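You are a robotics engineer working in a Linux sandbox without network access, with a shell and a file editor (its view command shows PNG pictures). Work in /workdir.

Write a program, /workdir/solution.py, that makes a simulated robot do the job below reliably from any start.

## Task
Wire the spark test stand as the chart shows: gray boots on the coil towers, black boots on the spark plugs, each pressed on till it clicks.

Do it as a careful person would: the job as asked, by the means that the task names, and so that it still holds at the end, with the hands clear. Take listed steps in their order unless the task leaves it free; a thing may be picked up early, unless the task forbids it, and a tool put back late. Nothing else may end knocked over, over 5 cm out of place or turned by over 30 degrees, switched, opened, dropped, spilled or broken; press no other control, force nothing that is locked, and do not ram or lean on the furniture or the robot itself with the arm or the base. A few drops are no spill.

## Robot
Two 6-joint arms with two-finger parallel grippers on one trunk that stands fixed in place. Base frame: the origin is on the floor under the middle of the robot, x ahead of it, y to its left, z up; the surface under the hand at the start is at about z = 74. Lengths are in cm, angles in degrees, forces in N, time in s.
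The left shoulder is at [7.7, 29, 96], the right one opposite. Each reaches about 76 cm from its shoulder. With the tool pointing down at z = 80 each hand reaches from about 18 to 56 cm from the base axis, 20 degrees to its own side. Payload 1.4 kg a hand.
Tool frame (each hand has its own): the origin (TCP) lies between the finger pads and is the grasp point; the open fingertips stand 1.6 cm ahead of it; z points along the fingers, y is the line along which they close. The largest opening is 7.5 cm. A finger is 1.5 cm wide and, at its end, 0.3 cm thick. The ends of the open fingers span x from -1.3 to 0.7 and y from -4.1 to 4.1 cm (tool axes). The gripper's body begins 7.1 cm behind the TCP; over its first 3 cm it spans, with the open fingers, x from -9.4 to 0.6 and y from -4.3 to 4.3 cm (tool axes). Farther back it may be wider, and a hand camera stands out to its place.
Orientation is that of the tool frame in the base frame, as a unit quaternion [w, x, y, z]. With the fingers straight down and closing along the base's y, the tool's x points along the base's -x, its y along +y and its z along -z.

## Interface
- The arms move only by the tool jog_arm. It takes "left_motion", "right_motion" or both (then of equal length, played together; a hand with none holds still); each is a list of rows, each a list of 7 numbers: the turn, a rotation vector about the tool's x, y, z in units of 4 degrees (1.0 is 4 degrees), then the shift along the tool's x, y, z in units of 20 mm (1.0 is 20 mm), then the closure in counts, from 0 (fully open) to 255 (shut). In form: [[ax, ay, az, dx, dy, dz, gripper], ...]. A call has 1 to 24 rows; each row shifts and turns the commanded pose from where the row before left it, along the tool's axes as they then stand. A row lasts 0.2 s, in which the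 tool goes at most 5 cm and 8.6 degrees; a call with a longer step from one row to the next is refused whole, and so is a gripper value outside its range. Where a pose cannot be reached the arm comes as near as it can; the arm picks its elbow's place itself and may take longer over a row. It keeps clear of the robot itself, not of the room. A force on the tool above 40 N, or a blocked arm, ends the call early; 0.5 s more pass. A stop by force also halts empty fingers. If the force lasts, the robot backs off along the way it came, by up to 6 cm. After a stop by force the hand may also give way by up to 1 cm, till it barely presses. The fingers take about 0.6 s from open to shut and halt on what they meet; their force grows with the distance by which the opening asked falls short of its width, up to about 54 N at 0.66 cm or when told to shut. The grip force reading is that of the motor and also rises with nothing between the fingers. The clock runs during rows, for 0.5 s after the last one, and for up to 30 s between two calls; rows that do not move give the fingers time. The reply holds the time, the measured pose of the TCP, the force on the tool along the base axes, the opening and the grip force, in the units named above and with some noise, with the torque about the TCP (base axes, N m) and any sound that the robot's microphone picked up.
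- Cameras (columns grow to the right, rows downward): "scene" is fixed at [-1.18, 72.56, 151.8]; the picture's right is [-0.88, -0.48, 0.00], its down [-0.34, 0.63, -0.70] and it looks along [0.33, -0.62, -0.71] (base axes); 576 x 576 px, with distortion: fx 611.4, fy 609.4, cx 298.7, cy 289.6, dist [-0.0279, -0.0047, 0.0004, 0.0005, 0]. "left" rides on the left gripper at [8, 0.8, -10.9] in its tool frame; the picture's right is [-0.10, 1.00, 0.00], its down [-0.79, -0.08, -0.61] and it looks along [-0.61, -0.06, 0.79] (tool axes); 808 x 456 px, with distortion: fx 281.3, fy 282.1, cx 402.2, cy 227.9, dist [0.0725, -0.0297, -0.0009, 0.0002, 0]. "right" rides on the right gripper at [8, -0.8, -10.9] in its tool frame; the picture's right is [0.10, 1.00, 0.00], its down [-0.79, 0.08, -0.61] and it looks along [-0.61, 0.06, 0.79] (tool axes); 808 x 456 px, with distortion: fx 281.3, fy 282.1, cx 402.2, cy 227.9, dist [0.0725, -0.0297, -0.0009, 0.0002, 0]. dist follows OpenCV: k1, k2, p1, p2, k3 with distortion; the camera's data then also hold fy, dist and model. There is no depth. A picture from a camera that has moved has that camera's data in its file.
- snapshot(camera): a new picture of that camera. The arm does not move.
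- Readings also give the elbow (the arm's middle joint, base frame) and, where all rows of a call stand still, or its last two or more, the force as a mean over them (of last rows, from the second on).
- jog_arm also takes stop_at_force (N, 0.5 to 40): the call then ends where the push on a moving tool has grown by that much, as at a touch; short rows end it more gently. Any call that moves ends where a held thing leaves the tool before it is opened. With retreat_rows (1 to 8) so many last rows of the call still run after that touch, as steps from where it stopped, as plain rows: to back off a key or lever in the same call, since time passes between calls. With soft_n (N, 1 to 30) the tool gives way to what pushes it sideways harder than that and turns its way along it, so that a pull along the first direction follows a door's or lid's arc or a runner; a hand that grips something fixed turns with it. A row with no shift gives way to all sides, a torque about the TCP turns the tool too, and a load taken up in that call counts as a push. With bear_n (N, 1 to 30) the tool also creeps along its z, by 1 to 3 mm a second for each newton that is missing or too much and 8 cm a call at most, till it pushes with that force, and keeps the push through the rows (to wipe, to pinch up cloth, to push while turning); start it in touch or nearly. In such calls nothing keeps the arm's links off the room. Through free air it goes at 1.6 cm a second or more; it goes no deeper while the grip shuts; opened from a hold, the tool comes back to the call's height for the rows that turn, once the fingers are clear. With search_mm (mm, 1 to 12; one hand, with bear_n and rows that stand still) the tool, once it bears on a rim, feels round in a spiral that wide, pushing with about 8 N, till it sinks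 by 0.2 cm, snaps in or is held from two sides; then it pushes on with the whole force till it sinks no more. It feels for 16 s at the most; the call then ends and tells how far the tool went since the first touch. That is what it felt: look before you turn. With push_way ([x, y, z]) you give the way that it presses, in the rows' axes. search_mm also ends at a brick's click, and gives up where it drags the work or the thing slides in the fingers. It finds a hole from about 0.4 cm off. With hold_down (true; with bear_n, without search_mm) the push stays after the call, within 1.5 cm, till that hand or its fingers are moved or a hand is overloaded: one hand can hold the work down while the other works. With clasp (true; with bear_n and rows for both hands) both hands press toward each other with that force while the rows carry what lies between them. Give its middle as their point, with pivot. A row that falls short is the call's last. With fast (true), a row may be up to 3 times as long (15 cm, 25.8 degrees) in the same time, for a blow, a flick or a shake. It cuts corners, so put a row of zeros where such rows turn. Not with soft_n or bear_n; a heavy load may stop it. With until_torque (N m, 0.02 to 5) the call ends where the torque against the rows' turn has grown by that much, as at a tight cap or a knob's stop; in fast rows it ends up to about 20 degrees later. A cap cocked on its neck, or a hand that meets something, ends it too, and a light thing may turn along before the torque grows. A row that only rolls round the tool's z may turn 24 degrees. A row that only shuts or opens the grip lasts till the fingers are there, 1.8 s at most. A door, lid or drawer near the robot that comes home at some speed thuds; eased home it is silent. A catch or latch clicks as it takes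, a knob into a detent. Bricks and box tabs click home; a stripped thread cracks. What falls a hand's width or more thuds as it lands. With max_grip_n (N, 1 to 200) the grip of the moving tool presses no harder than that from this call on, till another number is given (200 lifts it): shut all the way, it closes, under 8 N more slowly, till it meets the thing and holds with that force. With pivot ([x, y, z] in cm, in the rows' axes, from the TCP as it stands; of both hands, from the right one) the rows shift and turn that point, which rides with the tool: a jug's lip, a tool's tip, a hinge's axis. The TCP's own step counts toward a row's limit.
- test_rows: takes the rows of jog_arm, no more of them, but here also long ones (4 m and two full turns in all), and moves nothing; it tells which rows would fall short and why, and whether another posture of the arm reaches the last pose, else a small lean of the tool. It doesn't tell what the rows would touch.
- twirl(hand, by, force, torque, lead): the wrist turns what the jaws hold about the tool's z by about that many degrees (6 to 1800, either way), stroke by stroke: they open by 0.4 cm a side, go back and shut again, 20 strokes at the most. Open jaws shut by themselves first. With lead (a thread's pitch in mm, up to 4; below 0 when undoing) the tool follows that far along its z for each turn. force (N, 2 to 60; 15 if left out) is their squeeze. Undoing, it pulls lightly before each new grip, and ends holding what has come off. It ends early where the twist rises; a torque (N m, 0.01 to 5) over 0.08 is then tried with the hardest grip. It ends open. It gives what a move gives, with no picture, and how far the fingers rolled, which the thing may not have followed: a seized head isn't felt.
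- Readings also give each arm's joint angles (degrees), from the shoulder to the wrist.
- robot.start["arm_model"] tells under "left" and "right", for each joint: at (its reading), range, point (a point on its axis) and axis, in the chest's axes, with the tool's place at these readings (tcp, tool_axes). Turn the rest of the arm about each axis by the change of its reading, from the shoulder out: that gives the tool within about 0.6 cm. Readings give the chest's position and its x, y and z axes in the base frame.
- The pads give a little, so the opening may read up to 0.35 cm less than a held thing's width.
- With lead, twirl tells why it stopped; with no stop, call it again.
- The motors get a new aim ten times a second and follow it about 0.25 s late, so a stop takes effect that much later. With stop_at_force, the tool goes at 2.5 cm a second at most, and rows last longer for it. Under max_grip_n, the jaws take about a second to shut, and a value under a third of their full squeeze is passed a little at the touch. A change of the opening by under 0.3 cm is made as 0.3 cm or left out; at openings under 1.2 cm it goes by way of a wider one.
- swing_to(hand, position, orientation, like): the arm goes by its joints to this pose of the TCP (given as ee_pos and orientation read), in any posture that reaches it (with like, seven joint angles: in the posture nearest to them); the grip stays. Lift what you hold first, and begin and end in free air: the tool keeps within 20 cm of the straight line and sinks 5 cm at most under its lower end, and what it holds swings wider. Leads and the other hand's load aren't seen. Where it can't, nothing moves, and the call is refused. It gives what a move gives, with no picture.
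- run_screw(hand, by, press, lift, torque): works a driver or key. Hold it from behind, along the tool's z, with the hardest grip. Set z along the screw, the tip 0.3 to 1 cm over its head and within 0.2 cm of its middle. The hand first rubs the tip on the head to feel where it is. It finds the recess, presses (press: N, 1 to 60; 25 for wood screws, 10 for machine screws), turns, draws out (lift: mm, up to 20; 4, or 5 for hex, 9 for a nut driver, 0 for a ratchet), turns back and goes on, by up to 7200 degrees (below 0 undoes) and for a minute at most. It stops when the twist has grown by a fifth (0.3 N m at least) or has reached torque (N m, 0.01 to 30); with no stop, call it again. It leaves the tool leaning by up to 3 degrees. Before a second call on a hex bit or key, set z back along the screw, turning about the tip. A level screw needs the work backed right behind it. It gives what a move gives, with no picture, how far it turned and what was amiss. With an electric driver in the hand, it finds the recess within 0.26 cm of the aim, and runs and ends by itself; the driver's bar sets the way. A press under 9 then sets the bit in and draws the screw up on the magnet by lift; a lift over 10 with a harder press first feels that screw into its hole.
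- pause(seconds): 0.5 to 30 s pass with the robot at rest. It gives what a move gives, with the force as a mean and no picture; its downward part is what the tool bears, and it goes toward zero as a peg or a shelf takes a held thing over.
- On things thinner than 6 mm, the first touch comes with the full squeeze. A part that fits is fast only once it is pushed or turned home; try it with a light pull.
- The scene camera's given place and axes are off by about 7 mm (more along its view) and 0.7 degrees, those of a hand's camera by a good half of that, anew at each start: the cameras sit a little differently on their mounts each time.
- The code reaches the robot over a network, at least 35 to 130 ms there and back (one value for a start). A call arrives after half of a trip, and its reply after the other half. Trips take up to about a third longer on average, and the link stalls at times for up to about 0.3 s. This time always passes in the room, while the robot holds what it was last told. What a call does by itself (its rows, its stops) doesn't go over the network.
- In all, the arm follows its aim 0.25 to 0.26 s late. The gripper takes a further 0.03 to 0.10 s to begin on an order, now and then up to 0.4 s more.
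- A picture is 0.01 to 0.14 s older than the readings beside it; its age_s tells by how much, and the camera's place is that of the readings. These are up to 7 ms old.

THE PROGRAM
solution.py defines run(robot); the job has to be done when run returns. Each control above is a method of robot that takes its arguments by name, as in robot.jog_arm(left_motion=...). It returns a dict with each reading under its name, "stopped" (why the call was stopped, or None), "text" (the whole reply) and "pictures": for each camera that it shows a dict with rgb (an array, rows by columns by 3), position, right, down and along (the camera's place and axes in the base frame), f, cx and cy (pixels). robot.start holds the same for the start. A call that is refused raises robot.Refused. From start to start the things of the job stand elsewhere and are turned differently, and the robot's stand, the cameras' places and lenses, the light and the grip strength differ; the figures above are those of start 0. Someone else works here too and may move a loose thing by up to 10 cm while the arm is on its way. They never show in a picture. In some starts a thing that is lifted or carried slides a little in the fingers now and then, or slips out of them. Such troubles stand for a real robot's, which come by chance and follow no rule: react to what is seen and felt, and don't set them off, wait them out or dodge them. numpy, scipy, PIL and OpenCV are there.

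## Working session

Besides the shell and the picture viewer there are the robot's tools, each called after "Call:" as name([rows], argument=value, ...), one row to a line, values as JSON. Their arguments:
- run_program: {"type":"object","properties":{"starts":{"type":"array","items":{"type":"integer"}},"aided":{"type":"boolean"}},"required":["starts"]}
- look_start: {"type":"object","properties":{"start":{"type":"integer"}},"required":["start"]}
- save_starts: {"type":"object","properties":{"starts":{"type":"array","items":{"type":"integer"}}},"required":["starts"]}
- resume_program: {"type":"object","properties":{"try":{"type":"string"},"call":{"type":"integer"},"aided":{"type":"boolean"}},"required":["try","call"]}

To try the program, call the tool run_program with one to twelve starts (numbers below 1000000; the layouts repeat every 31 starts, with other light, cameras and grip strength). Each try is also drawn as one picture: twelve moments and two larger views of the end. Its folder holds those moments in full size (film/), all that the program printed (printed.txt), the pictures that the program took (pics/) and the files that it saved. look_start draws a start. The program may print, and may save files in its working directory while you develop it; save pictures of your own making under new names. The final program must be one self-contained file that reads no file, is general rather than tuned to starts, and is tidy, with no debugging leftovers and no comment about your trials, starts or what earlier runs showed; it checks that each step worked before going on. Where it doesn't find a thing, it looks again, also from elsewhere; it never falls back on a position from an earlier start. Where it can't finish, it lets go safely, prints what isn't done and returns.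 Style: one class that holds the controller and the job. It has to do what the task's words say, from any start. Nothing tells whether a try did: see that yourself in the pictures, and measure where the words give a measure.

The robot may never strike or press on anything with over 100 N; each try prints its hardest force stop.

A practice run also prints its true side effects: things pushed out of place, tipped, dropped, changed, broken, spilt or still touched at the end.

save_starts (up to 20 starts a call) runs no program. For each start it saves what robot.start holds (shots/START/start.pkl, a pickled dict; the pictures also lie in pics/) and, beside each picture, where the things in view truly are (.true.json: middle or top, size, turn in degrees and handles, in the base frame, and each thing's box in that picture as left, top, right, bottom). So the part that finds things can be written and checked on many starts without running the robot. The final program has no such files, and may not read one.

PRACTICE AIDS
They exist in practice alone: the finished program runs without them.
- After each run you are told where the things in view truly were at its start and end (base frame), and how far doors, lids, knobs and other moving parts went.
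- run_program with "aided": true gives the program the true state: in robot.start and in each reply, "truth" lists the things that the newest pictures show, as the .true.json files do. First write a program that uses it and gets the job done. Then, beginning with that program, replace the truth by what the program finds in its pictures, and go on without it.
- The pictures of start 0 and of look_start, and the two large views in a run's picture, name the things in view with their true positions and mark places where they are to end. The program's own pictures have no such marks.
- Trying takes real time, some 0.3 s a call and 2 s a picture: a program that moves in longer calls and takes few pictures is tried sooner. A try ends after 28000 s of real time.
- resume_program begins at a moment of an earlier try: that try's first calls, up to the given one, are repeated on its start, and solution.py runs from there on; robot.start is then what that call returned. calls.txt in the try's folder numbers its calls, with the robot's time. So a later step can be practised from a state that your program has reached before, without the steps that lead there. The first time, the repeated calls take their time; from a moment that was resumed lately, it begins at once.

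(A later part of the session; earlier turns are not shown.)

```bash
cd /workdir; cat src/j_job.py
```

```text
# --------------------------------------------------------------------- job

WIRING = {"A": "3", "B": "2", "C": "1", "D": "6", "E": "4", "F": "7", "G": "8", "H": "5"}

# Each lead with the posts that its boots go to in turn. The towers are filled from the middle out. The hand can't
# get to a tower under a black boot, so some black boots wait on another plug, unclicked.
MOVES = "D:D3 E:E4 F:F5 G:G6 H:H G:8 F:7 D:6 H:5 C:C3 B:B2 A:A C:1 A:3"
HUNG = {"gray": 1.7, "black": 1.9}
PARKED = np.radians([-58, 5, 92, 80, 90, 0])
STAND_OFF = 1.3  # how far before a post a boot is brought to its height
ABOVE_ALL = 14.5
HANGING = 24.0  # held this high by one boot, a lead hangs clear of the table
TOUCH = 20.0  # the force at which a hand that comes down stops
AWKWARD, BLOCKED = 1.2, 5.0  # costs of a plan: from here on it is avoided, and from there on never tried
SIDE_VIEWS = ((-4, 25, -90), (16, 25, -90), (14, 39, -90), (-4, 39, -90))  # x, y and heading, on the left
WIDER_VIEWS = ((-8, 6, 0), (-10, 22, -60), (-8, 48, -70), (10, 50, -70), (26, 34, -70))
BLACK_VIEWS = ((((0, 0), (3, -60)), (1,)), (((-7, -40), (7, 20)), (1, 3.5, 6)),  # shifts and headings; heights
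               (((-3, -90), (-9, 20)), (1, 3.5, 6)))
DRAWS = ((-2.5, 0, 0), (-4, 0, 0), (-4, 3, 0), (-4, -3, 0), (-1, 4, 0), (-1, -4, 0), (-6, 0, 0))
TRIM_LIMIT = np.radians([1, 1, 1.2, 3.5, 3.5, 3.5])


class SparkStandWirer:
    """Wires the stand lead by lead. All poses are in the stand's frame; a step that fails raises RuntimeError."""

    def __init__(self, robot):
        self.robot, self.reply = robot, robot.start
        self.model, self.fixed, self.chart = stand_model(), stand_balls(), chart_balls(frame(origin=28 * X))
        self.errors, self.covariance, self.sightings = ERROR_MEAN.copy(), np.diag(ERROR_SPREAD ** 2), []
        self.aim = {hand: self.reading(hand) for hand in HANDS}
        self.nominal = {hand: inverse(self.aim[hand]) @ view_of(robot.start["pictures"][hand]).pose for hand in HANDS}
        self.mount = dict(self.nominal)
        self.offset = {hand: np.zeros(6) for hand in HANDS}  # true joint angles less read ones, as last seen
        self.trim = {hand: np.zeros(6) for hand in HANDS}  # commanded joint angles less those reached
        self.counts = dict.fromkeys(HANDS, 0)
        self.adrift = set()  # hands whose commanded pose is known only roughly, since they were stopped
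        self.hand = "left"
        self.held = None  # the boot in the fingers, in the tool's frame
        self.places, self.depths = {}, {}  # the post that each (lead, kind) is on; how deep on each post
        self.loose, self.cables = [], np.zeros((0, 4))  # boots and bits of cable on the table, as last seen
        self.lying, self.spurned = [], []  # the leads that were left on the table; where picks have failed
        self.trail = []  # the way that the held boot has come
        self.clicked = False

    # ---- arm control

    def reading(self, hand):
        axes = Rotation.from_quat(np.roll(self.reply[hand + "_orientation"], -1)).as_matrix()
        return frame(axes, self.reply[hand + "_ee_pos"])

    def gap(self):
        return self.reply[self.hand + "_finger_gap"]

    def joints(self):
        return joints_for(self.hand, self.reading(self.hand))[0]

    def joints_at(self, pose):
        return joints_for(self.hand, stand_pose(self.errors) @ pose, self.offset[self.hand])[0]

    def pose_at(self, joints):
        return inverse(stand_pose(self.errors)) @ chain(self.hand, joints + self.offset[self.hand])[0]

    def tool(self):
        return self.pose_at(self.joints())

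    def jog(self, rows, **options):
        """Play rows of turns and shifts; returns whether they ran through."""
        hand = self.hand
        for first in range(0, len(rows), 24):
            motion = [[*map(float, row), self.counts[hand]] for row in rows[first:first + 24]]
            self.reply = self.robot.jog_arm(**{hand + "_motion": motion}, **options)
            self.clicked |= "snap" in self.reply["text"]
            if self.reply["stopped"] or "out of reach" in self.reply["text"]:
                self.aim[hand], self.trim[hand] = self.reading(hand), np.zeros(6)
                self.adrift.add(hand)
                return False
        return True

    def anchor(self):
        """Give the commanded pose outright, so that it is known exactly again."""
        hand, aim = self.hand, self.aim[self.hand]
        with suppress(self.robot.Refused):
            self.reply = self.robot.swing_to(
                hand=hand, position=aim[:3, 3].tolist(), like=self.reply[hand + "_joint angles"],
                orientation=np.roll(Rotation.from_matrix(aim[:3, :3]).as_quat(), 1).tolist())
            self.adrift.remove(hand)

    def drive(self, stops, stride=1.5, **options):
        """Command the arm through these joint angles."""
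        hand, rows = self.hand, []
        for joints in joint_path(hand, [joints_for(hand, self.aim[hand])[0], *stops], stride):
            pose = chain(hand, np.clip(joints, *LIMITS.T))[0]
            rows.append(step_of(inverse(self.aim[hand]) @ pose) / np.repeat([np.radians(4), 2], 3))
            self.aim[hand] = pose
        return self.jog(rows + [np.zeros(6)], **options)

    def reach(self, goal, tolerance=0.15, tries=3, **options):
        """Bring the tool to a pose nearby, making up for the joints' sag and friction."""
        target, trim = self.joints_at(goal), self.trim
        for _ in range(tries):
            if not self.drive([target + trim[self.hand]], **options):
                return False
            miss = step_of(inverse(goal) @ self.tool())
            if np.linalg.norm(miss[3:]) < tolerance and np.linalg.norm(miss[:3]) < 0.03:
                break
            trim[self.hand] = np.clip(trim[self.hand] + 0.8 * (target - self.joints()), -TRIM_LIMIT, TRIM_LIMIT)
        return np.linalg.norm(miss[3:]) < 0.6

    def raised(self, pose, height):
        """Joint angles for a pose lifted by so much, and drawn toward the shoulder if the reach needs it."""
        hand, based = self.hand, stand_pose(self.errors) @ frame(origin=height * Z) @ pose
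        inward = unit((BASE * [1, HANDS[hand], 1] - based[:3, 3]) * [1, 1, 0])
        pulls = np.r_[0:25, -1:-12:-1] * (height > 0)
        joints, room = joints_for(hand, frame(origin=np.outer(pulls, inward)) @ based, self.offset[hand])
        return np.clip(joints[(np.minimum(room, 0.12) - 0.002 * abs(pulls)).argmax()], *(LIMITS + [0.05, -0.05]).T)

    def travel(self, goal, floor=ABOVE_ALL):
        """Go to a pose by the lowest clear way that keeps the tool above a floor."""
        hand = self.hand
        self.offset[hand] = joint_errors(self.errors, hand).copy()
        ends, balls, routes = (self.tool(), goal), self.obstacles(), []
        for rise in (0, 3, 6, 10, 15):
            stops = [self.raised(end, max(floor - end[2, 3], 0) + rise) for end in ends]
            poses = np.array([self.pose_at(joints) for joints in joint_path(hand, stops, 2.5)])
            low = np.maximum(floor - 1 - poses[:, 2, 3], 0)
            routes.append(((self.strain(hand, poses, self.gap(), balls, 1.5) + low).max() + 0.03 * rise, stops))
        self.follow([*min(routes, key=lambda route: route[0])[1], self.joints_at(goal)])
        if hand in self.adrift and not self.held:
            self.anchor()

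    def follow(self, stops):
        """Go through these joint angles in free air."""
        self.trail += [self.joints(), *stops]
        self.trim[self.hand] *= 0.3
        if not self.drive([joints + self.trim[self.hand] for joints in stops], 2.5 if self.held else 4.5):
            raise RuntimeError("the arm was stopped on its way")

    def use(self, hand):
        """Work with this hand; the other one is parked first."""
        if hand != self.hand:
            self.park()
            self.hand = hand

    def park(self):
        self.travel(self.pose_at(PARKED))

    def open_to(self, gap):
        counts = round(255 * (1 - gap / 7.5))
        if counts != self.counts[self.hand]:
            self.counts[self.hand] = counts
            self.jog([np.zeros(6)])

    # ---- seeing

    def picture(self):
        return view_of(self.robot.snapshot(camera=self.hand)["pictures"][self.hand])

    def look(self, view=None, gap=None, place=True):
        """A picture from the hand, placed on the stand; this also refines what is known of the arm's errors."""
        hand, view, mount = self.hand, view or self.picture(), self.mount[self.hand]
        joints = joints_for(hand, view.pose @ inverse(self.nominal[hand]))[0]
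        view.pose = mount
        view.hidden = grown(hand_mask(view, gap or self.gap()), 1)
        in_hand = covered(view, [boot_hull(self.held)] if self.held else [])
        view.pose = expected = self.pose_at(joints) @ mount
        if not place:
            return view
        boots = covered(view, [boot_hull(boot) for boot in self.mounted()])
        jacobian = camera_pose(self.errors, hand, joints, mount)[1]
        information = register(view, self.model, grown(view.hidden | view.red | in_hand | boots, 3), expected,
                               jacobian @ self.covariance @ jacobian.T + UNMODELLED,
                               widely=sum(seen.hand == hand for seen in self.sightings) < 6)
        if information is not None:
            self.sightings = [seen for seen in self.sightings[-70:]
                              if seen.hand != hand or np.abs(seen.joints - joints).max() > 0.08]
            self.sightings.append(SimpleNamespace(
                hand=hand, joints=joints, mount=mount, pose=view.pose,
                weight=information @ np.linalg.inv(4 * np.eye(6) + UNMODELLED @ information)))
            self.errors, self.covariance = calibrate(self.errors, self.sightings)
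            self.offset[hand] = joints_for(hand, stand_pose(self.errors) @ view.pose @ inverse(mount))[0] - joints
        return view

    def find_the_stand(self):
        """Find the stand roughly, from the hand that sees it best."""
        for attempt in range(4):
            found = []
            for self.hand in HANDS:
                if attempt:
                    self.drive([np.radians([30 - 12 * attempt, 12, 85, 95 - 12 * attempt, 90, 20 * attempt - 30])], 4.5)
                view = self.picture() if attempt else view_of(self.robot.start["pictures"][self.hand])
                pose, view.pose = view.pose, self.nominal[self.hand]
                blocked, view.pose = grown(hand_mask(view, self.gap()), 6) | view.red, pose
                found.append((*find_stand(view, self.model, blocked), self.hand))
            found.sort(key=lambda result: -result[1])
            stand, match, _ = found[0]
            if match > 0.65:
                self.errors[12:] = *stand[:3, 3], turn_of(stand[:3, :3])[2]
                self.covariance[12:, 12:] = np.diag([1, 1, 0.01, 0.003])
                return [hand for *_, hand in found]
        raise RuntimeError("the stand wasn't found")

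    def calibrate_hands(self):
        """Find each camera on its hand and each hand on the stand."""
        hands = self.find_the_stand()
        for self.hand in hands:
            first, gap = self.picture(), self.gap()
            self.travel(self.viewpoint([2, 21 * HANDS[self.hand], 0], -20 * HANDS[self.hand], 30), 22)
            self.open_to(OPENING["gray"])
            shots = [(first, gap), (self.picture(), self.gap())]
            self.mount[self.hand] = find_mount([(copy(view), gap) for view, gap in shots], self.nominal[self.hand])[0]
            for view, gap in shots:
                self.look(view, gap)
            self.park()

    def viewpoint(self, target, heading, distance):
        """A tool pose from which the hand's camera has a target well in view, looking about along a heading."""
        swing, pitch, lean, extra = np.array(list(itertools.product(
            range(-60, 61, 15), range(-10, 41, 10), (0, 15, -15), (-4, 0, 4)))).T
        axes = attitude(heading + swing, pitch, lean)
        eye = self.mount[self.hand][:3, 3] + (distance + extra)[:, None] * unit([-0.33, 0, 1])
        poses = frame(axes, target - (axes @ eye[:, :, None])[..., 0])
        dislike = (swing / 60) ** 2 + ((pitch - 5) / 50) ** 2 + (lean / 40) ** 2 + (extra / 10) ** 2
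        return poses[(self.strain(self.hand, poses, 3.5, self.obstacles(), 2.5) * 3 + dislike).argmin()]

    def survey(self, spots, heights=(1.0,)):
        """Look at each (place, heading, distance) and note the loose boots at these heights; returns the views."""
        views, boots = [], []
        for place, heading, distance in spots:
            self.travel(self.viewpoint(place, heading, distance))
            view = self.look(place=abs(place[1]) < 35)
            view.hidden |= grown(covered(view, [boot_hull(boot) for boot in self.mounted()]), 4)
            views.append(view)
            boots += [boot for height in heights for boot in loose_boots(view, distance + 14, height)]
        self.loose = distinct([triangulated(boot, views) for boot in distinct(boots)])
        self.cables = np.zeros((0, 4))
        return views

    def mounted(self, but=None):
        return [boot_on(post, depth) for post, depth in self.depths.items() if post != but]

    # ---- planning

    def obstacles(self, but=None):
        """Balls for the chart, the stand and the boots on it, less one post and its boot."""
        balls = self.fixed
        if but:
            balls = balls[(np.linalg.norm(balls[:, 1:3] - tip_of(but)[1:], axis=1) > 0.01)]
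        return np.vstack([balls, self.chart] + [boot_balls(boot) for boot in self.mounted(but)])

    def strain(self, hand, poses, gap, balls, margin=0.6):
        """How near each tool pose comes to the arm's limits or to a collision: 0 is well clear, 2 or more touches."""
        shape, poses = poses.shape[:-2], poses.reshape(-1, 4, 4)
        based = stand_pose(self.errors) @ poses
        joints, room = joints_for(hand, based, joint_errors(self.errors, hand))
        read = based @ inverse(based[room.argmax()]) @ chain(hand, joints[room.argmax()])[0]
        platform = np.minimum(*(platform_clearance(hand_corners(frame(axes[:, :3, :3], read[:, :3, 3]), hand, gap))
                                for axes in (based, read)))
        heights = hand_corners(poses, hand, gap)[..., 2]
        return 2 * (shortfall(room, 0.14) + shortfall(platform - 0.1, margin)
                    + shortfall(ball_clearance(poses, gap, balls), margin)
                    + shortfall(heights.min(axis=1), margin / 2) + shortfall(heights[:, :8].min(axis=1), 3)).reshape(shape)

    def post_strain(self, hand, post, grips):
        """For each lean and grip: the strain of putting a boot on a post, or taking it off."""
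        kind, balls = kind_of(post), self.obstacles(post)
        width = 2 * PROFILE[kind][-1, 1] - 0.1
        on, off = (boot_on(post, d).pose @ ROLLS[:, None] @ grips for d in (SEATED[kind] + 0.2, -STAND_OFF))
        above = lifted(on, ROLLS[:, None], 5)
< truncated lines 271-496 >
...:, 1]) > 5]
        shifts = options * [1, 1, 0]
        moves = np.array([frame(about(2, part * options[:, 2]), tool[:3, 3] + part * shifts) @ frame(origin=-tool[:3, 3])
                          for part in (0.3, 0.65, 1)])
        outlines = lead.points[::4] @ np.swapaxes(moves[..., :3, :3], -1, -2) + moves[..., None, :3, 3]
        balls, retaken = self.obstacles(), moves[-1] @ lie @ frame(attitude(0, 15), [2.3, 0, 1])
        cost = (self.strain(self.hand, moves[1:] @ tool, 0.6, balls, 1.5).sum(axis=0)
                + np.minimum(self.strain(self.hand, retaken, 3.2, balls, 2.5), 4)
                + self.crowding(outlines, []).mean(axis=0) + self.crowding(outlines[-1], self.lying)
                + 2 * shortfall(41 - abs(retaken[:, 1, 3]), 8)
                + (1 + unit(shifts) @ lie[:3, 0]) + 0.02 * np.linalg.norm(shifts, axis=1) + 0.2 * abs(options[:, 2]))
        way = moves[:, cost.argmin()] @ tool
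        if apart(lead.points, self.chart[self.chart[:, 2] < 2]).min() < 2:  # drawn up from under the chart, which stays put
            way = frame(origin=np.outer((17, 13, 7, 0), Z)) @ [tool, *way]
        self.follow([self.joints_at(pose) for pose in (*way, frame(origin=-1.5 * Z) @ way[-1])])
        self.release()

    def draw(self, boot, plan):
        """Shift a loose boot a little, by the cable just behind it."""
        self.use(plan.hand)
        self.pinch(boot, plan)
        self.drive([self.joints_at(frame(origin=plan.shift - Z) @ self.tool())])
        self.release()

    def pull_off(self, source, post):
        """Take the boot off a post."""
        if source in TOWERS:
            self.use(hand_at(side_of(source)))
        plan = self.approach(boot_on(source, self.depths[source]), source, post)
        self.reach(levelled(self.see_on(source)) @ plan.roll @ plan.grip)
        self.grip(self.see_on(source))
        if self.slide(source, boot_on(source, 0).pose @ plan.roll, -0.7, 38) > 0:
            self.held = None
            raise RuntimeError("the boot wouldn't come off")
        self.forget(source)
        self.trail = [self.joints()]

    def check_held(self, post):
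        """Look, and see how the boot lies in the fingers now, and that it can go on a post like that."""
        view = self.look()
        view.pose = self.mount[self.hand]
        seen = self.gap() > 0.7 and fit_held(view, self.held, self.gap())
        if not seen:
            raise RuntimeError("the boot has slipped")
        self.held = seen
        if self.post_strain(self.hand, post, self.grip_now()[None]).min() > 2 * BLOCKED:
            raise RuntimeError("the boot has turned in the fingers")

    def grip_now(self):
        return inverse(levelled(self.held) @ frame(about(0, np.pi)))

    def mouth(self, post):
        """Where the held boot's mouth is from a post's tip."""
        return apply(self.tool(), along(self.held, length_of(self.held.kind))) - tip_of(post)

    def slide(self, post, rolled, depth, most):
        """Push or pull the held boot along a post to a depth, with a force that grows while it sticks."""
        hand, force, at = self.hand, 1.0, self.mouth(post)[0]
        way = np.sign(depth - at)
        self.clicked = False
        while way * (depth - at) > 0 and force < (most if at > 0.45 or way < 0 else 9) and not (self.clicked and way > 0):
            goal = frame(origin=(at + 0.35 * way) * X) @ rolled @ self.grip_now()
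            target = self.joints_at(goal)
            point = apply(stand_pose(self.errors), tip_of(post))
            push = yielding(hand, target, point, way * force * stand_pose(self.errors)[:3, 0])
            if not self.drive([target + self.trim[hand] + push]):
                break
            gained = way * (self.mouth(post)[0] - at)
            at += way * gained
            force = max(force + (max(1.6, 0.2 * force) if gained < 0.2 else min(4 * (0.4 - gained), 0.8)), 0)
            level = frame(origin=(way * gained - 0.35 * way) * X) @ goal
            self.trim[hand] = np.clip(self.trim[hand] + 0.4 * (self.joints_at(level) - self.joints()),
                                      -TRIM_LIMIT, TRIM_LIMIT)
        self.drive([self.joints()])
        return self.mouth(post)[0]

    def way_in(self, post):
        """Tool poses that bring a hanging lead down before a tower, slewed so that it misses the robot's platform."""
        side, room, y = side_of(post), self.errors[12] - PLATFORM[1, 0], tip_of(post)[1]
        if room < 17.5:  # the lead's bend has to swing in under the platform
            slew, y, low = 1.3, y + 8 * side, TOWER_Z + 0.3
            stops = [(slew, -6, y, HANGING), (slew, -6, y, low), (0, -5, y, low)]
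        else:
            slew, y = np.arccos(min((room - 6.5) / 16.5, 1)), y + 4 * side
            stops = [(slew, -6, y, HANGING), (slew, -6, y, 9)]
        return [boot_pose(place, -side * angle) @ self.grip_now()
                for angle, *place in [(max(slew, 1.0), -6, 26 * side, HANGING), *stops]]

    def lay_down(self, side, roll=0.0):
        """Lay the held lead on a free spot; rolled far enough, it comes to lie on its other side."""
        spots = np.array(list(itertools.product(range(-7, 18, 2), side * np.arange(22, 39, 4), -side * np.radians([90, 70, 110, 45]))))
        poses, grip = boot_pose(np.c_[spots[:, :2], np.full(len(spots), 3 if roll else 1.6)], spots[:, 2]), self.grip_now()
        outline = np.array([(x, y * side, 0, 1) for x in range(-16, 6, 2) for y in (-2, 1.5, 5)])
        low = poses @ frame(about(0, roll)) @ grip
        high = frame(origin=(HANGING - 3 - grip[2, 3] / 2) * Z + (11 if roll else 2) * side * poses[:, :3, 1]) @ low
        retaken = poses @ frame(attitude(0, 15), [2, 0, 1])
        strain = sum(self.strain(self.hand, ends, 3.2, self.obstacles(), 1.0) for ends in (low, high, retaken))
        best = (strain + self.crowding(outline @ np.swapaxes(poses, 1, 2), self.lying)
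                + 0.01 * np.hypot(spots[:, 0] + 3, abs(spots[:, 1]) - 26)).argmin()
        self.travel(high[best], HANGING - 2)
        self.follow([self.joints_at(pose) for pose in (frame(origin=-7 * Z) @ high[best], low[best])])
        self.release()

    def release(self):
        """Open the fingers and draw the hand back."""
        self.held = None
        self.open_to(3.2)
        self.reach(self.tool() @ frame(origin=-2.5 * Z), 1)
        self.reach(frame(origin=3 * Z) @ self.tool(), 1)

    def line_up(self, post, rolled, shift):
        """Bring the held boot's mouth just before a post's tip, so much above it; returns whether it is there."""
        self.reach(frame(origin=-STAND_OFF * X) @ rolled @ self.grip_now(), 0.3, 2)
        for _ in range(3):
            if not self.reply["stopped"]:
                self.reach(frame(origin=-0.6 * X) @ rolled @ self.grip_now(), 0.1, 4)
            if self.reply["stopped"]:
                raise RuntimeError("the hand met something before the post")
            self.check_held(post)
            miss = np.linalg.norm(self.mouth(post)[1:] - [0, shift])
            if miss < 0.17:
                break
        return miss < 0.35

    def put(self, post, home):
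        """Carry the held boot to a post and press it on: till it clicks, or only so far that it hangs there."""
        kind = self.held.kind
        roll = ROLLS[self.post_strain(self.hand, post, self.grip_now()[None]).argmin()]
        rolled = boot_on(post, 0).pose @ roll
        before = frame(origin=-STAND_OFF * X) @ rolled @ self.grip_now()
        if kind == "black":
            self.travel(lifted(before, rolled, 3))
        else:
            self.travel(before, 0)
        self.check_held(post)
        for shift in (0, 0.2, -0.2, 0.4, -0.4):
            shifted = frame(origin=shift * Z) @ rolled
            if not self.line_up(post, shifted, shift):
                self.trim[self.hand] *= 0
                continue
            reached = self.slide(post, shifted, 3.2 if home else HUNG[kind], 48 if home else 17)
            if self.clicked or (not home and reached > 0.8):
                self.depths[post] = SEATED[kind] if self.clicked else reached
                break
            self.slide(post, shifted, -0.5, 25)
        else:
            raise RuntimeError("the boot wouldn't go on")
        self.held = None
        self.open_to(OPENING[kind])
        self.reach(lifted(self.tool(), rolled, 5), 1)

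    # ---- the job

    def fetch(self, post):
        """Bring a loose lead before a tower. One that lies awkwardly or upside down is first laid down anew."""
        side = side_of(post)
        for patience in (4, 3, 2, 1, 0):
            lead = self.find_lead(post)
            upside_down = patience > 1 and "gray" in lead.boots and wing_of(lead) != side
            if not upside_down and self.bother(lead, post) < AWKWARD + 2 * (patience < 2):
                self.pick_up(lead.boots["gray"], post)
                first, *rest = self.way_in(post)
                self.travel(first, HANGING)
                return self.follow([self.joints_at(pose) for pose in rest])
            pinch = self.plan_pinch(lead)
            if self.bother(lead, None) > pinch.cost + (AWKWARD if upside_down else 0.4):
                self.tow(lead, pinch)
            else:
                self.pick_up(lead.boots["gray"], None, -0.35 * side * upside_down)
                self.lay_down(side, 1.3 * side * upside_down)
        raise RuntimeError("no lead could be laid ready")

    def take_black(self, lead, post):
        """Pick up the black boot of a lead that is on its tower. If it lies awkwardly, it is first drawn aside."""
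        def trouble(draw):
            flat = SimpleNamespace(kind="black", pose=boot_pose(along(boot, 2.1) * [1, 1, 0] + draw.shift + 0.88 * Z, heading_of(boot)))
            others = np.vstack([other.points for other in self.lying] + [99 * X])
            return (self.plan(flat, None, post).cost + 0.06 * np.linalg.norm(draw.shift) + 0.5 * draw.cost
                    + 2 * shortfall(apart(along(flat, np.arange(-3.0, 6)), others).min(), 2.5))

        for patience in (2, 1, 0):
            boot = self.find_black(lead)
            self.loose = [other for other in self.loose if other is not boot]
            cost = self.plan(boot, None, post).cost + 1.5 * is_propped(boot)
            if cost < AWKWARD or not patience:
                break
            draw = min((self.plan_draw(boot, shift) for shift in DRAWS), key=trouble)
            if draw.cost > BLOCKED or trouble(draw) > cost - 0.2:
                break
            self.draw(boot, draw)
        self.pick_up(boot, post)

    def move(self, lead, post):
        """Bring one of a lead's boots to a post."""
        kind, source = kind_of(post), self.places.get((lead, kind_of(post)))
        if post in self.depths and post != source:
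            raise RuntimeError("another boot is still on that post")
        if source:
            self.pull_off(source, post)
        elif kind == "black" and (lead, "gray") in self.places:
            self.take_black(lead, post)
        elif kind == "gray" and (lead, "black") not in self.places:
            self.fetch(post)
        else:
            raise RuntimeError("the gray boot isn't on its tower")
        try:
            self.put(post, post in (lead, WIRING[lead]))
        except RuntimeError:
            if source and self.gap() > 0.7:
                self.put(source, False)
                self.places[lead, kind] = source
            raise
        self.places[lead, kind] = post
        self.see_on(post)

    def take_off(self, lead):
        """Lay a lead that is on the stand by one boot only back on the table."""
        posts = [post for (name, _), post in self.places.items() if name == lead]
        if len(posts) == 1:
            self.pull_off(posts[0], None)
            self.follow([self.joints_at(pose) for pose in self.way_in(posts[0])[::-1]])
            self.lay_down(side_of(lead))

    def let_go(self):
        """Put what the hand holds back where it came from, and lift the hand clear."""
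        if self.held and self.gap() > 0.12:
            self.drive([joints + self.trim[self.hand] for joints in self.trail[::-1]], 2.5)
        self.release()

    def attempt(self, tries, step, *arguments):
        """Try a step so many times at most; returns whether it worked."""
        for _ in range(tries):
            try:
                step(*arguments)
                return True
            except (RuntimeError, self.robot.Refused) as trouble:
                print(f"{' '.join((step.__name__, *arguments))}: {trouble}")
                self.let_go()
        return False

    def wire(self, lead, posts):
        """Take a lead's boots to these posts in turn. A fresh lead that gives trouble is begun again."""
        done = 0
        for _ in range(3):
            while done < len(posts) and self.attempt(2, self.move, lead, posts[done]):
                done += 1
            if done == len(posts):
                return
            if done == 1 and posts[0] in TOWERS:
                self.attempt(2, self.take_off, lead)
                done = int((lead, "gray") in self.places)

    def inspect(self):
        """Look along the stand, and note how deep each boot sits or that it is gone."""
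        sights = {post: [] for post in self.depths}
        for y in (-12, -6, 0, 6, 12):
            self.use(hand_at(self.errors[13] + y))
            self.travel(self.viewpoint([1, y, 6], 0, 21), 17)
            view = self.look()
            for post in sights:
                if abs(tip_of(post)[1] - y) < 9:
                    expected = boot_on(post, self.depths[post])
                    boot = fit_boot(view, expected)
                    depth = along(boot, length_of(boot.kind))[0] - tip_of(post)[0]
                    sights[post].append((boot.merit, depth, view.share > 0 and post_is_bare(view, expected)))
        for post, seen in sights.items():
            merit, depth, _ = max(seen)
            if merit > 0.7:
                self.depths[post] = depth
            elif all(bare for *_, bare in seen):
                self.forget(post)

    def undone(self):
        """Each lead and post where the boot isn't home."""
        return [(lead, post) for lead, plug in WIRING.items() for post in (lead, plug)
                if self.places.get((lead, kind_of(post))) != post or self.depths[post] < SEATED[kind_of(post)] - 0.4]

    def run(self):
        if self.attempt(2, self.calibrate_hands):
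            for lead, posts in (entry.split(":") for entry in MOVES.split()):
                self.wire(lead, posts)
            self.attempt(2, self.inspect)
            for lead, post in self.undone():
                self.attempt(2, self.move, lead, post)
            self.attempt(3, self.park)
        missing = ", ".join(f"the {kind_of(post)} boot of lead {lead} on {post}" for lead, post in self.undone())
        print(f"Not done: {missing}." if missing else "All leads are wired.")


def run(robot):
    SparkStandWirer(robot).run()
```

```bash
cd /workdir; sed -n 268,500p src/j_job.py
```

```text
        width = 2 * PROFILE[kind][-1, 1] - 0.1
        on, off = (boot_on(post, d).pose @ ROLLS[:, None] @ grips for d in (SEATED[kind] + 0.2, -STAND_OFF))
        above = lifted(on, ROLLS[:, None], 5)
        return 0.8 * LEANS[:, None] ** 2 + np.maximum.reduce([
            self.strain(hand, on, OPENING[kind], balls), self.strain(hand, on, width, balls),
            self.strain(hand, off, width, balls), self.strain(hand, above, width, balls[:0]) / 2])

    def finger_room(self, poses, boot):
        """For each sidestep and tool pose: the room that the open fingers have about a loose boot."""
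        gap, poses = OPENING[boot.kind], poses.reshape(-1, 4, 4)
        clutter = np.vstack([self.cables] + [boot_balls(other) for other in self.loose
                                             if np.linalg.norm(along(other, 0.5) - along(boot, 0.5)) > 1.1])
        return np.array([np.minimum(ball_clearance(poses @ frame(origin=step * Y), gap, clutter), 0.6 - abs(step))
                         for step in SIDESTEPS])

    def table_strain(self, hand, boot, grips, lean):
        """For each lean and grip: the strain of taking a loose boot."""
        rolled, gap = levelled(boot) @ ROLLS[:, None], OPENING[boot.kind]
        poses, balls = rolled @ grips, self.obstacles()
        return (self.strain(hand, poses, gap, balls) + self.strain(hand, lifted(poses, rolled, 4.5), gap, balls) / 2
                + np.minimum(0.3 * shortfall(self.finger_room(poses, boot).max(axis=0), 0.4), 1.5).reshape(poses.shape[:2])
                + (1.5 + 10 * abs(lean)) * (LEANS[:, None] - lean) ** 2)

    def plan(self, boot, source, post, lean=0.0, same_hand=False):
        """The hand, lean and grip that suit taking a boot and, if one is given, putting it on a post.

        A gray boot is left to the hand that works on its side. The cost leaves out what the post alone would cost.
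        """
        (grips, dislike), plans, least = grip_choices(boot.kind, either_way=not (source or post)), [], np.inf
        for hand in [self.hand] if same_hand or boot.kind == "gray" else HANDS:
            ahead = dislike + (self.post_strain(hand, post, grips).min(axis=0) if post else 0)
            cost = self.post_strain(hand, source, grips) if source else self.table_strain(hand, boot, grips, lean)
            cost, least = cost + ahead + 0.15 * (hand != self.hand), min(least, ahead.min())
            roll, grip = np.unravel_index(cost.argmin(), cost.shape)
            plans.append(SimpleNamespace(cost=cost.min(), hand=hand, roll=ROLLS[roll], grip=grips[grip]))
        best = min(plans, key=lambda plan: plan.cost)
        best.cost -= least
        return best

    def plan_pinch(self, lead):
        """Where the present hand best takes a lead by its cable."""
        (poses, nodes, dislike), gap, balls = pinch_choices(lead), OPENING["cable"], self.obstacles()
        poses = off_table(poses, gap, 0.3)
        clutter = np.vstack([np.c_[other.points, GIRTH] for other in [lead] + self.lying])
        cost = (dislike + self.strain(self.hand, poses, gap, balls, 1.2) + self.failures_at(lead.points[nodes])
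                + self.strain(self.hand, frame(origin=4 * Z) @ poses, gap, balls, 1.2) / 2
                + np.minimum(0.5 * shortfall(ball_clearance(poses, gap, clutter), 0.6), 3))
        best = cost.argmin()
        return SimpleNamespace(cost=cost[best], pose=poses[best], cable=lead.points[nodes[best] - 2:nodes[best] + 3])

    def plan_draw(self, boot, shift):
        """Where a hand best pinches the cable behind a loose boot, to shift it by so much."""
        cable, gap, balls, plans = along(boot, np.linspace(-1.4, -3.0, 5)), OPENING["cable"], self.obstacles(), []
        swing, pitch, lean = np.array(list(itertools.product((0, 18, -18), range(-16, 21, 3), (0, 8, -8)))).T
        poses = off_table(frame(attitude(np.degrees(heading_of(boot)) + swing, pitch, lean), cable[2]), gap, 0.3)
        moved = frame(origin=shift + 1.5 * Z) @ poses
        for hand in HANDS:
            cost = (self.strain(hand, poses, gap, balls) + self.strain(hand, moved, gap, balls) / 2
                    + (swing / 30) ** 2 + (pitch / 60) ** 2 + (lean / 30) ** 2 + 0.3 * (hand != self.hand))
            plans.append(SimpleNamespace(cost=cost.min(), hand=hand, pose=poses[cost.argmin()], cable=cable, shift=shift))
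        return min(plans, key=lambda plan: plan.cost)

    def crowding(self, outlines, leads):
        """For each set of points on the table: how near it comes to these leads, to fixed things or to the table's edge."""
        balls = self.obstacles()
        taken = KDTree(np.vstack([balls[balls[:, 2] < 5, :2]] + [lead.points[:, :2] for lead in leads]))
        return (6 * shortfall(taken.query(outlines[..., :2])[0], 3).mean(axis=-1)
                + 6 * shortfall(outlines[..., 0].min(axis=-1) + 14, 4))

    def failures_at(self, points):
        return np.sum([np.linalg.norm(points - spot, axis=-1) < 2 for spot in self.spurned], axis=0)

    def bother(self, lead, post):
        """How hard it is to take a lead by its gray boot and, if one is given, put that on a post."""
        gray = lead.boots.get("gray")
        if not gray:
            return BLOCKED
        return self.plan(gray, None, post).cost + 0.7 * self.failures_at(along(gray, 2.0)) + 4 * max(0.8 - gray.merit, 0)

    # ---- finding boots

    def find_lead(self, post):
        """The loose lead that is best taken next to a tower: on top of the others, and most in the way."""
        def dislike(lead):
            return (min(self.bother(lead, post), 2) / 2 + 3 * sum(max(beneath(lead, other), 0) for other in leads)
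                    + 0.06 * apart(lead.points, tip_of(post)[None] - 7 * X).min() + self.failures_at(lead.points).max() / 2
                    + 1.5 * (len(lead.boots) < 2) + 3 * ("gray" not in lead.boots))

        near = side_of(post)
        fixed_ends = np.array([along(boot, -1.0) for boot in self.mounted()] + [99 * X])
        for side, spots in ((near, SIDE_VIEWS), (near, WIDER_VIEWS), (-near, SIDE_VIEWS)):
            self.use(hand_at(side))
            views = self.survey([([x, y * side, 0], heading * side, 28) for x, y, heading in spots])
            chart, match = find_chart(views)
            if match > 0.75:
                self.chart = chart_balls(chart)
            leads = traced_leads(views, [boot for boot in self.loose if boot.merit > 0.55])
            choices = [lead for lead in leads if np.linalg.norm(lead.points[:, None] - fixed_ends, axis=2).min() > 1.5]
            if choices:
                best = min(choices, key=dislike)
                self.lying = [lead for lead in leads if lead is not best]
                return best
        raise RuntimeError("no loose lead was found")

    def find_black(self, lead):
        """The loose black boot whose cable runs toward that of a lead's gray boot."""
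        tower = self.places[lead, "gray"]
        tip, side = tip_of(tower), side_of(tower)
        self.use(hand_at(side))
        junction, bend = np.array([-5.5, tip[1] + 7 * side, 1]), np.array([-15, tip[1] + 2.5 * side, 1])
        foreign = [other.boots["black"] for other in self.lying if "black" in other.boots]

        def misfit(boot):
            known = any(np.linalg.norm(along(boot, 0.0) - along(other, 0.0)) < 1.5 for other in foreign)
            return (np.linalg.norm(along(boot, -10.0) - bend) + 0.5 * np.linalg.norm(along(boot, 0.0) - junction)
                    + 9 * known + 10 * max(0.8 - boot.merit, 0))

        for looks, heights in BLACK_VIEWS:
            self.survey([(junction + [1.5, shift * side, 0], heading * side, 23) for shift, heading in looks], heights)
            boots = [boot for boot in self.loose if boot.kind == "black" and misfit(boot) < 14]
            if boots:
                return min(boots, key=misfit)
        raise RuntimeError("the black boot wasn't found")

    def see_on(self, post):
        """The boot that hangs or sits on a post, as it shows from here."""
        view, expected = self.look(), boot_on(post, self.depths[post], (4, 5, 0.35, 0.3, 0.2))
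        boot = fit_boot(view, expected)
        if boot.merit < 0.4 and not view.share:
            raise RuntimeError("the stand can't be made out")
        if boot.merit < 0.4 and not post_is_bare(view, expected):
            return expected
        mouth = along(boot, length_of(boot.kind)) - tip_of(post)
        if boot.merit < 0.4 or np.linalg.norm(mouth[1:]) > 0.7:
            self.forget(post)
            raise RuntimeError(f"the boot has come off {post}")
        self.depths[post] = mouth[0]
        return boot

    def forget(self, post):
        self.places = {boot: place for boot, place in self.places.items() if place != post}
        del self.depths[post]

    # ---- handling boots

    def approach(self, boot, source, post, lean=0.0):
        """Open the hand above a boot, on the table or on a source post, so that it can go on to another post."""
        plan = self.plan(boot, source, post, lean)
        if plan.cost > BLOCKED:
            raise RuntimeError("the hand can't get at the boot")
        self.use(plan.hand)
        self.open_to(OPENING[boot.kind])
        rolled = levelled(boot) @ plan.roll
        self.travel(lifted(rolled @ plan.grip, rolled, 5))
        return plan

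    def squeeze(self, least, most):
        """Shut the fingers; returns whether they press on something of such a width."""
        self.open_to(0)
        return least < self.gap() < most and self.reply[self.hand + "_gripper_force"] > 15

    def grip(self, boot):
        before = carried(inverse(self.tool()), boot)
        if along(before, STATION[boot.kind])[2] > 1.6:
            raise RuntimeError("the fingers didn't get down beside the boot")
        if not self.squeeze(0.8, 2.3):
            raise RuntimeError("the fingers missed the boot")
        self.held, self.trail = gripped(before), [self.joints()]

    def pick_up(self, boot, post, lean=0.0):
        """Take a boot from the table, finding it anew on the way down."""
        self.spurned.append(along(boot, 2.0))
        plan = self.approach(boot, None, post, lean)
        propped = is_propped(boot)
        for height in (2.2, 0, None):
            view = self.look()
            seen = fit_boot(view, loosened(boot, 3, 0.2) if propped else on_table(view, boot, 0.3))
            if height and not (seen.merit > 0.5 and shade_fits(view, seen, 0.1)):
                seen = look_alike(view, boot)
            if seen and seen.merit > 0.5:
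                self.loose = [carried(frame(origin=along(seen, 1.5) - along(boot, 1.5)), other) for other in self.loose]
                boot = seen
            elif not behind_cable(view, boot):
                raise RuntimeError("the boot isn't where it was seen")
            if height:
                self.cables = cable_balls(view, boot)
                plan = self.plan(boot, None, post, lean, same_hand=True)
                if plan.cost > BLOCKED:
                    raise RuntimeError("the hand can't get at the boot")
            if height is not None:
                rolled = levelled(boot) @ plan.roll
                room = self.finger_room(rolled @ plan.grip, boot)[:, 0]
                goal = rolled @ plan.grip @ frame(origin=SIDESTEPS[(room - 0.3 * abs(SIDESTEPS)).argmax()] * Y)
                self.reach(off_table(lifted(goal, rolled, height), self.gap(), 0.15), stop_at_force=TOUCH)
        self.grip(boot)
        self.follow([self.joints_at(lifted(self.tool(), rolled, 4))])
        if self.gap() < 0.8:
            raise RuntimeError("the boot has slipped")
        self.spurned.pop()

    def pinch(self, boot, plan):
        """Take a boot's lead by its cable and lift that a little."""
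        if plan.cost > BLOCKED:
            raise RuntimeError("the hand can't get at the lead")
        self.spurned.append(plan.cable[2])
        self.open_to(OPENING["cable"])
        self.travel(frame(origin=4 * Z) @ plan.pose)
        view, shifts = self.look(), np.outer(np.arange(-1.5, 1.51, 0.1), unit(plan.pose[:3, 1] * [1, 1, 0]))
        misfit = np.nan_to_num(off_cable(view, plan.cable + shifts[:, None]), nan=0.5) @ [0.1, 0.25, 0.3, 0.25, 0.1]
        best = (misfit + 0.1 * (shifts ** 2).sum(axis=1)).argmin()
        if misfit[best] > 0.4:
            raise RuntimeError("the cable isn't where it was seen")
        goal = frame(origin=shifts[best]) @ plan.pose
        self.reach(frame(origin=0.8 * Z) @ goal, 0.2)
        sunk = frame(origin=(-1.2 if plan.cable[2, 2] < 0.5 else -0.5) * Z) @ goal
        self.drive([self.joints_at(sunk) + self.trim[self.hand]], stop_at_force=TOUCH)
        self.drive([self.joints()])
        if not self.squeeze(0.12, 1.3):
            raise RuntimeError("the fingers missed the cable")
        self.held, self.trail = carried(inverse(self.tool()), boot), [self.joints()]
        self.follow([self.joints_at(frame(origin=2.5 * Z) @ self.tool())])
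        self.spurned.pop()

    def tow(self, lead, plan):
        """Drag a lead along the table by its cable, to where its gray boot is easier to take."""
        self.pinch(next(iter(lead.boots.values())), plan)
        tool, lie = self.tool(), levelled(lead.boots["gray"]) if "gray" in lead.boots else lie_of(lead)
        options = np.array(list(itertools.product(range(-18, 13, 2), range(-20, 21, 2), np.radians([0, 15, -15, 30, -30]))))
        options = options[np.hypot(options[:, 0], options[:, 1]) > 5]
        shifts = options * [1, 1, 0]
        moves = np.array([frame(about(2, part * options[:, 2]), tool[:3, 3] + part * shifts) @ frame(origin=-tool[:3, 3])
                          for part in (0.3, 0.65, 1)])
        outlines = lead.points[::4] @ np.swapaxes(moves[..., :3, :3], -1, -2) + moves[..., None, :3, 3]
```

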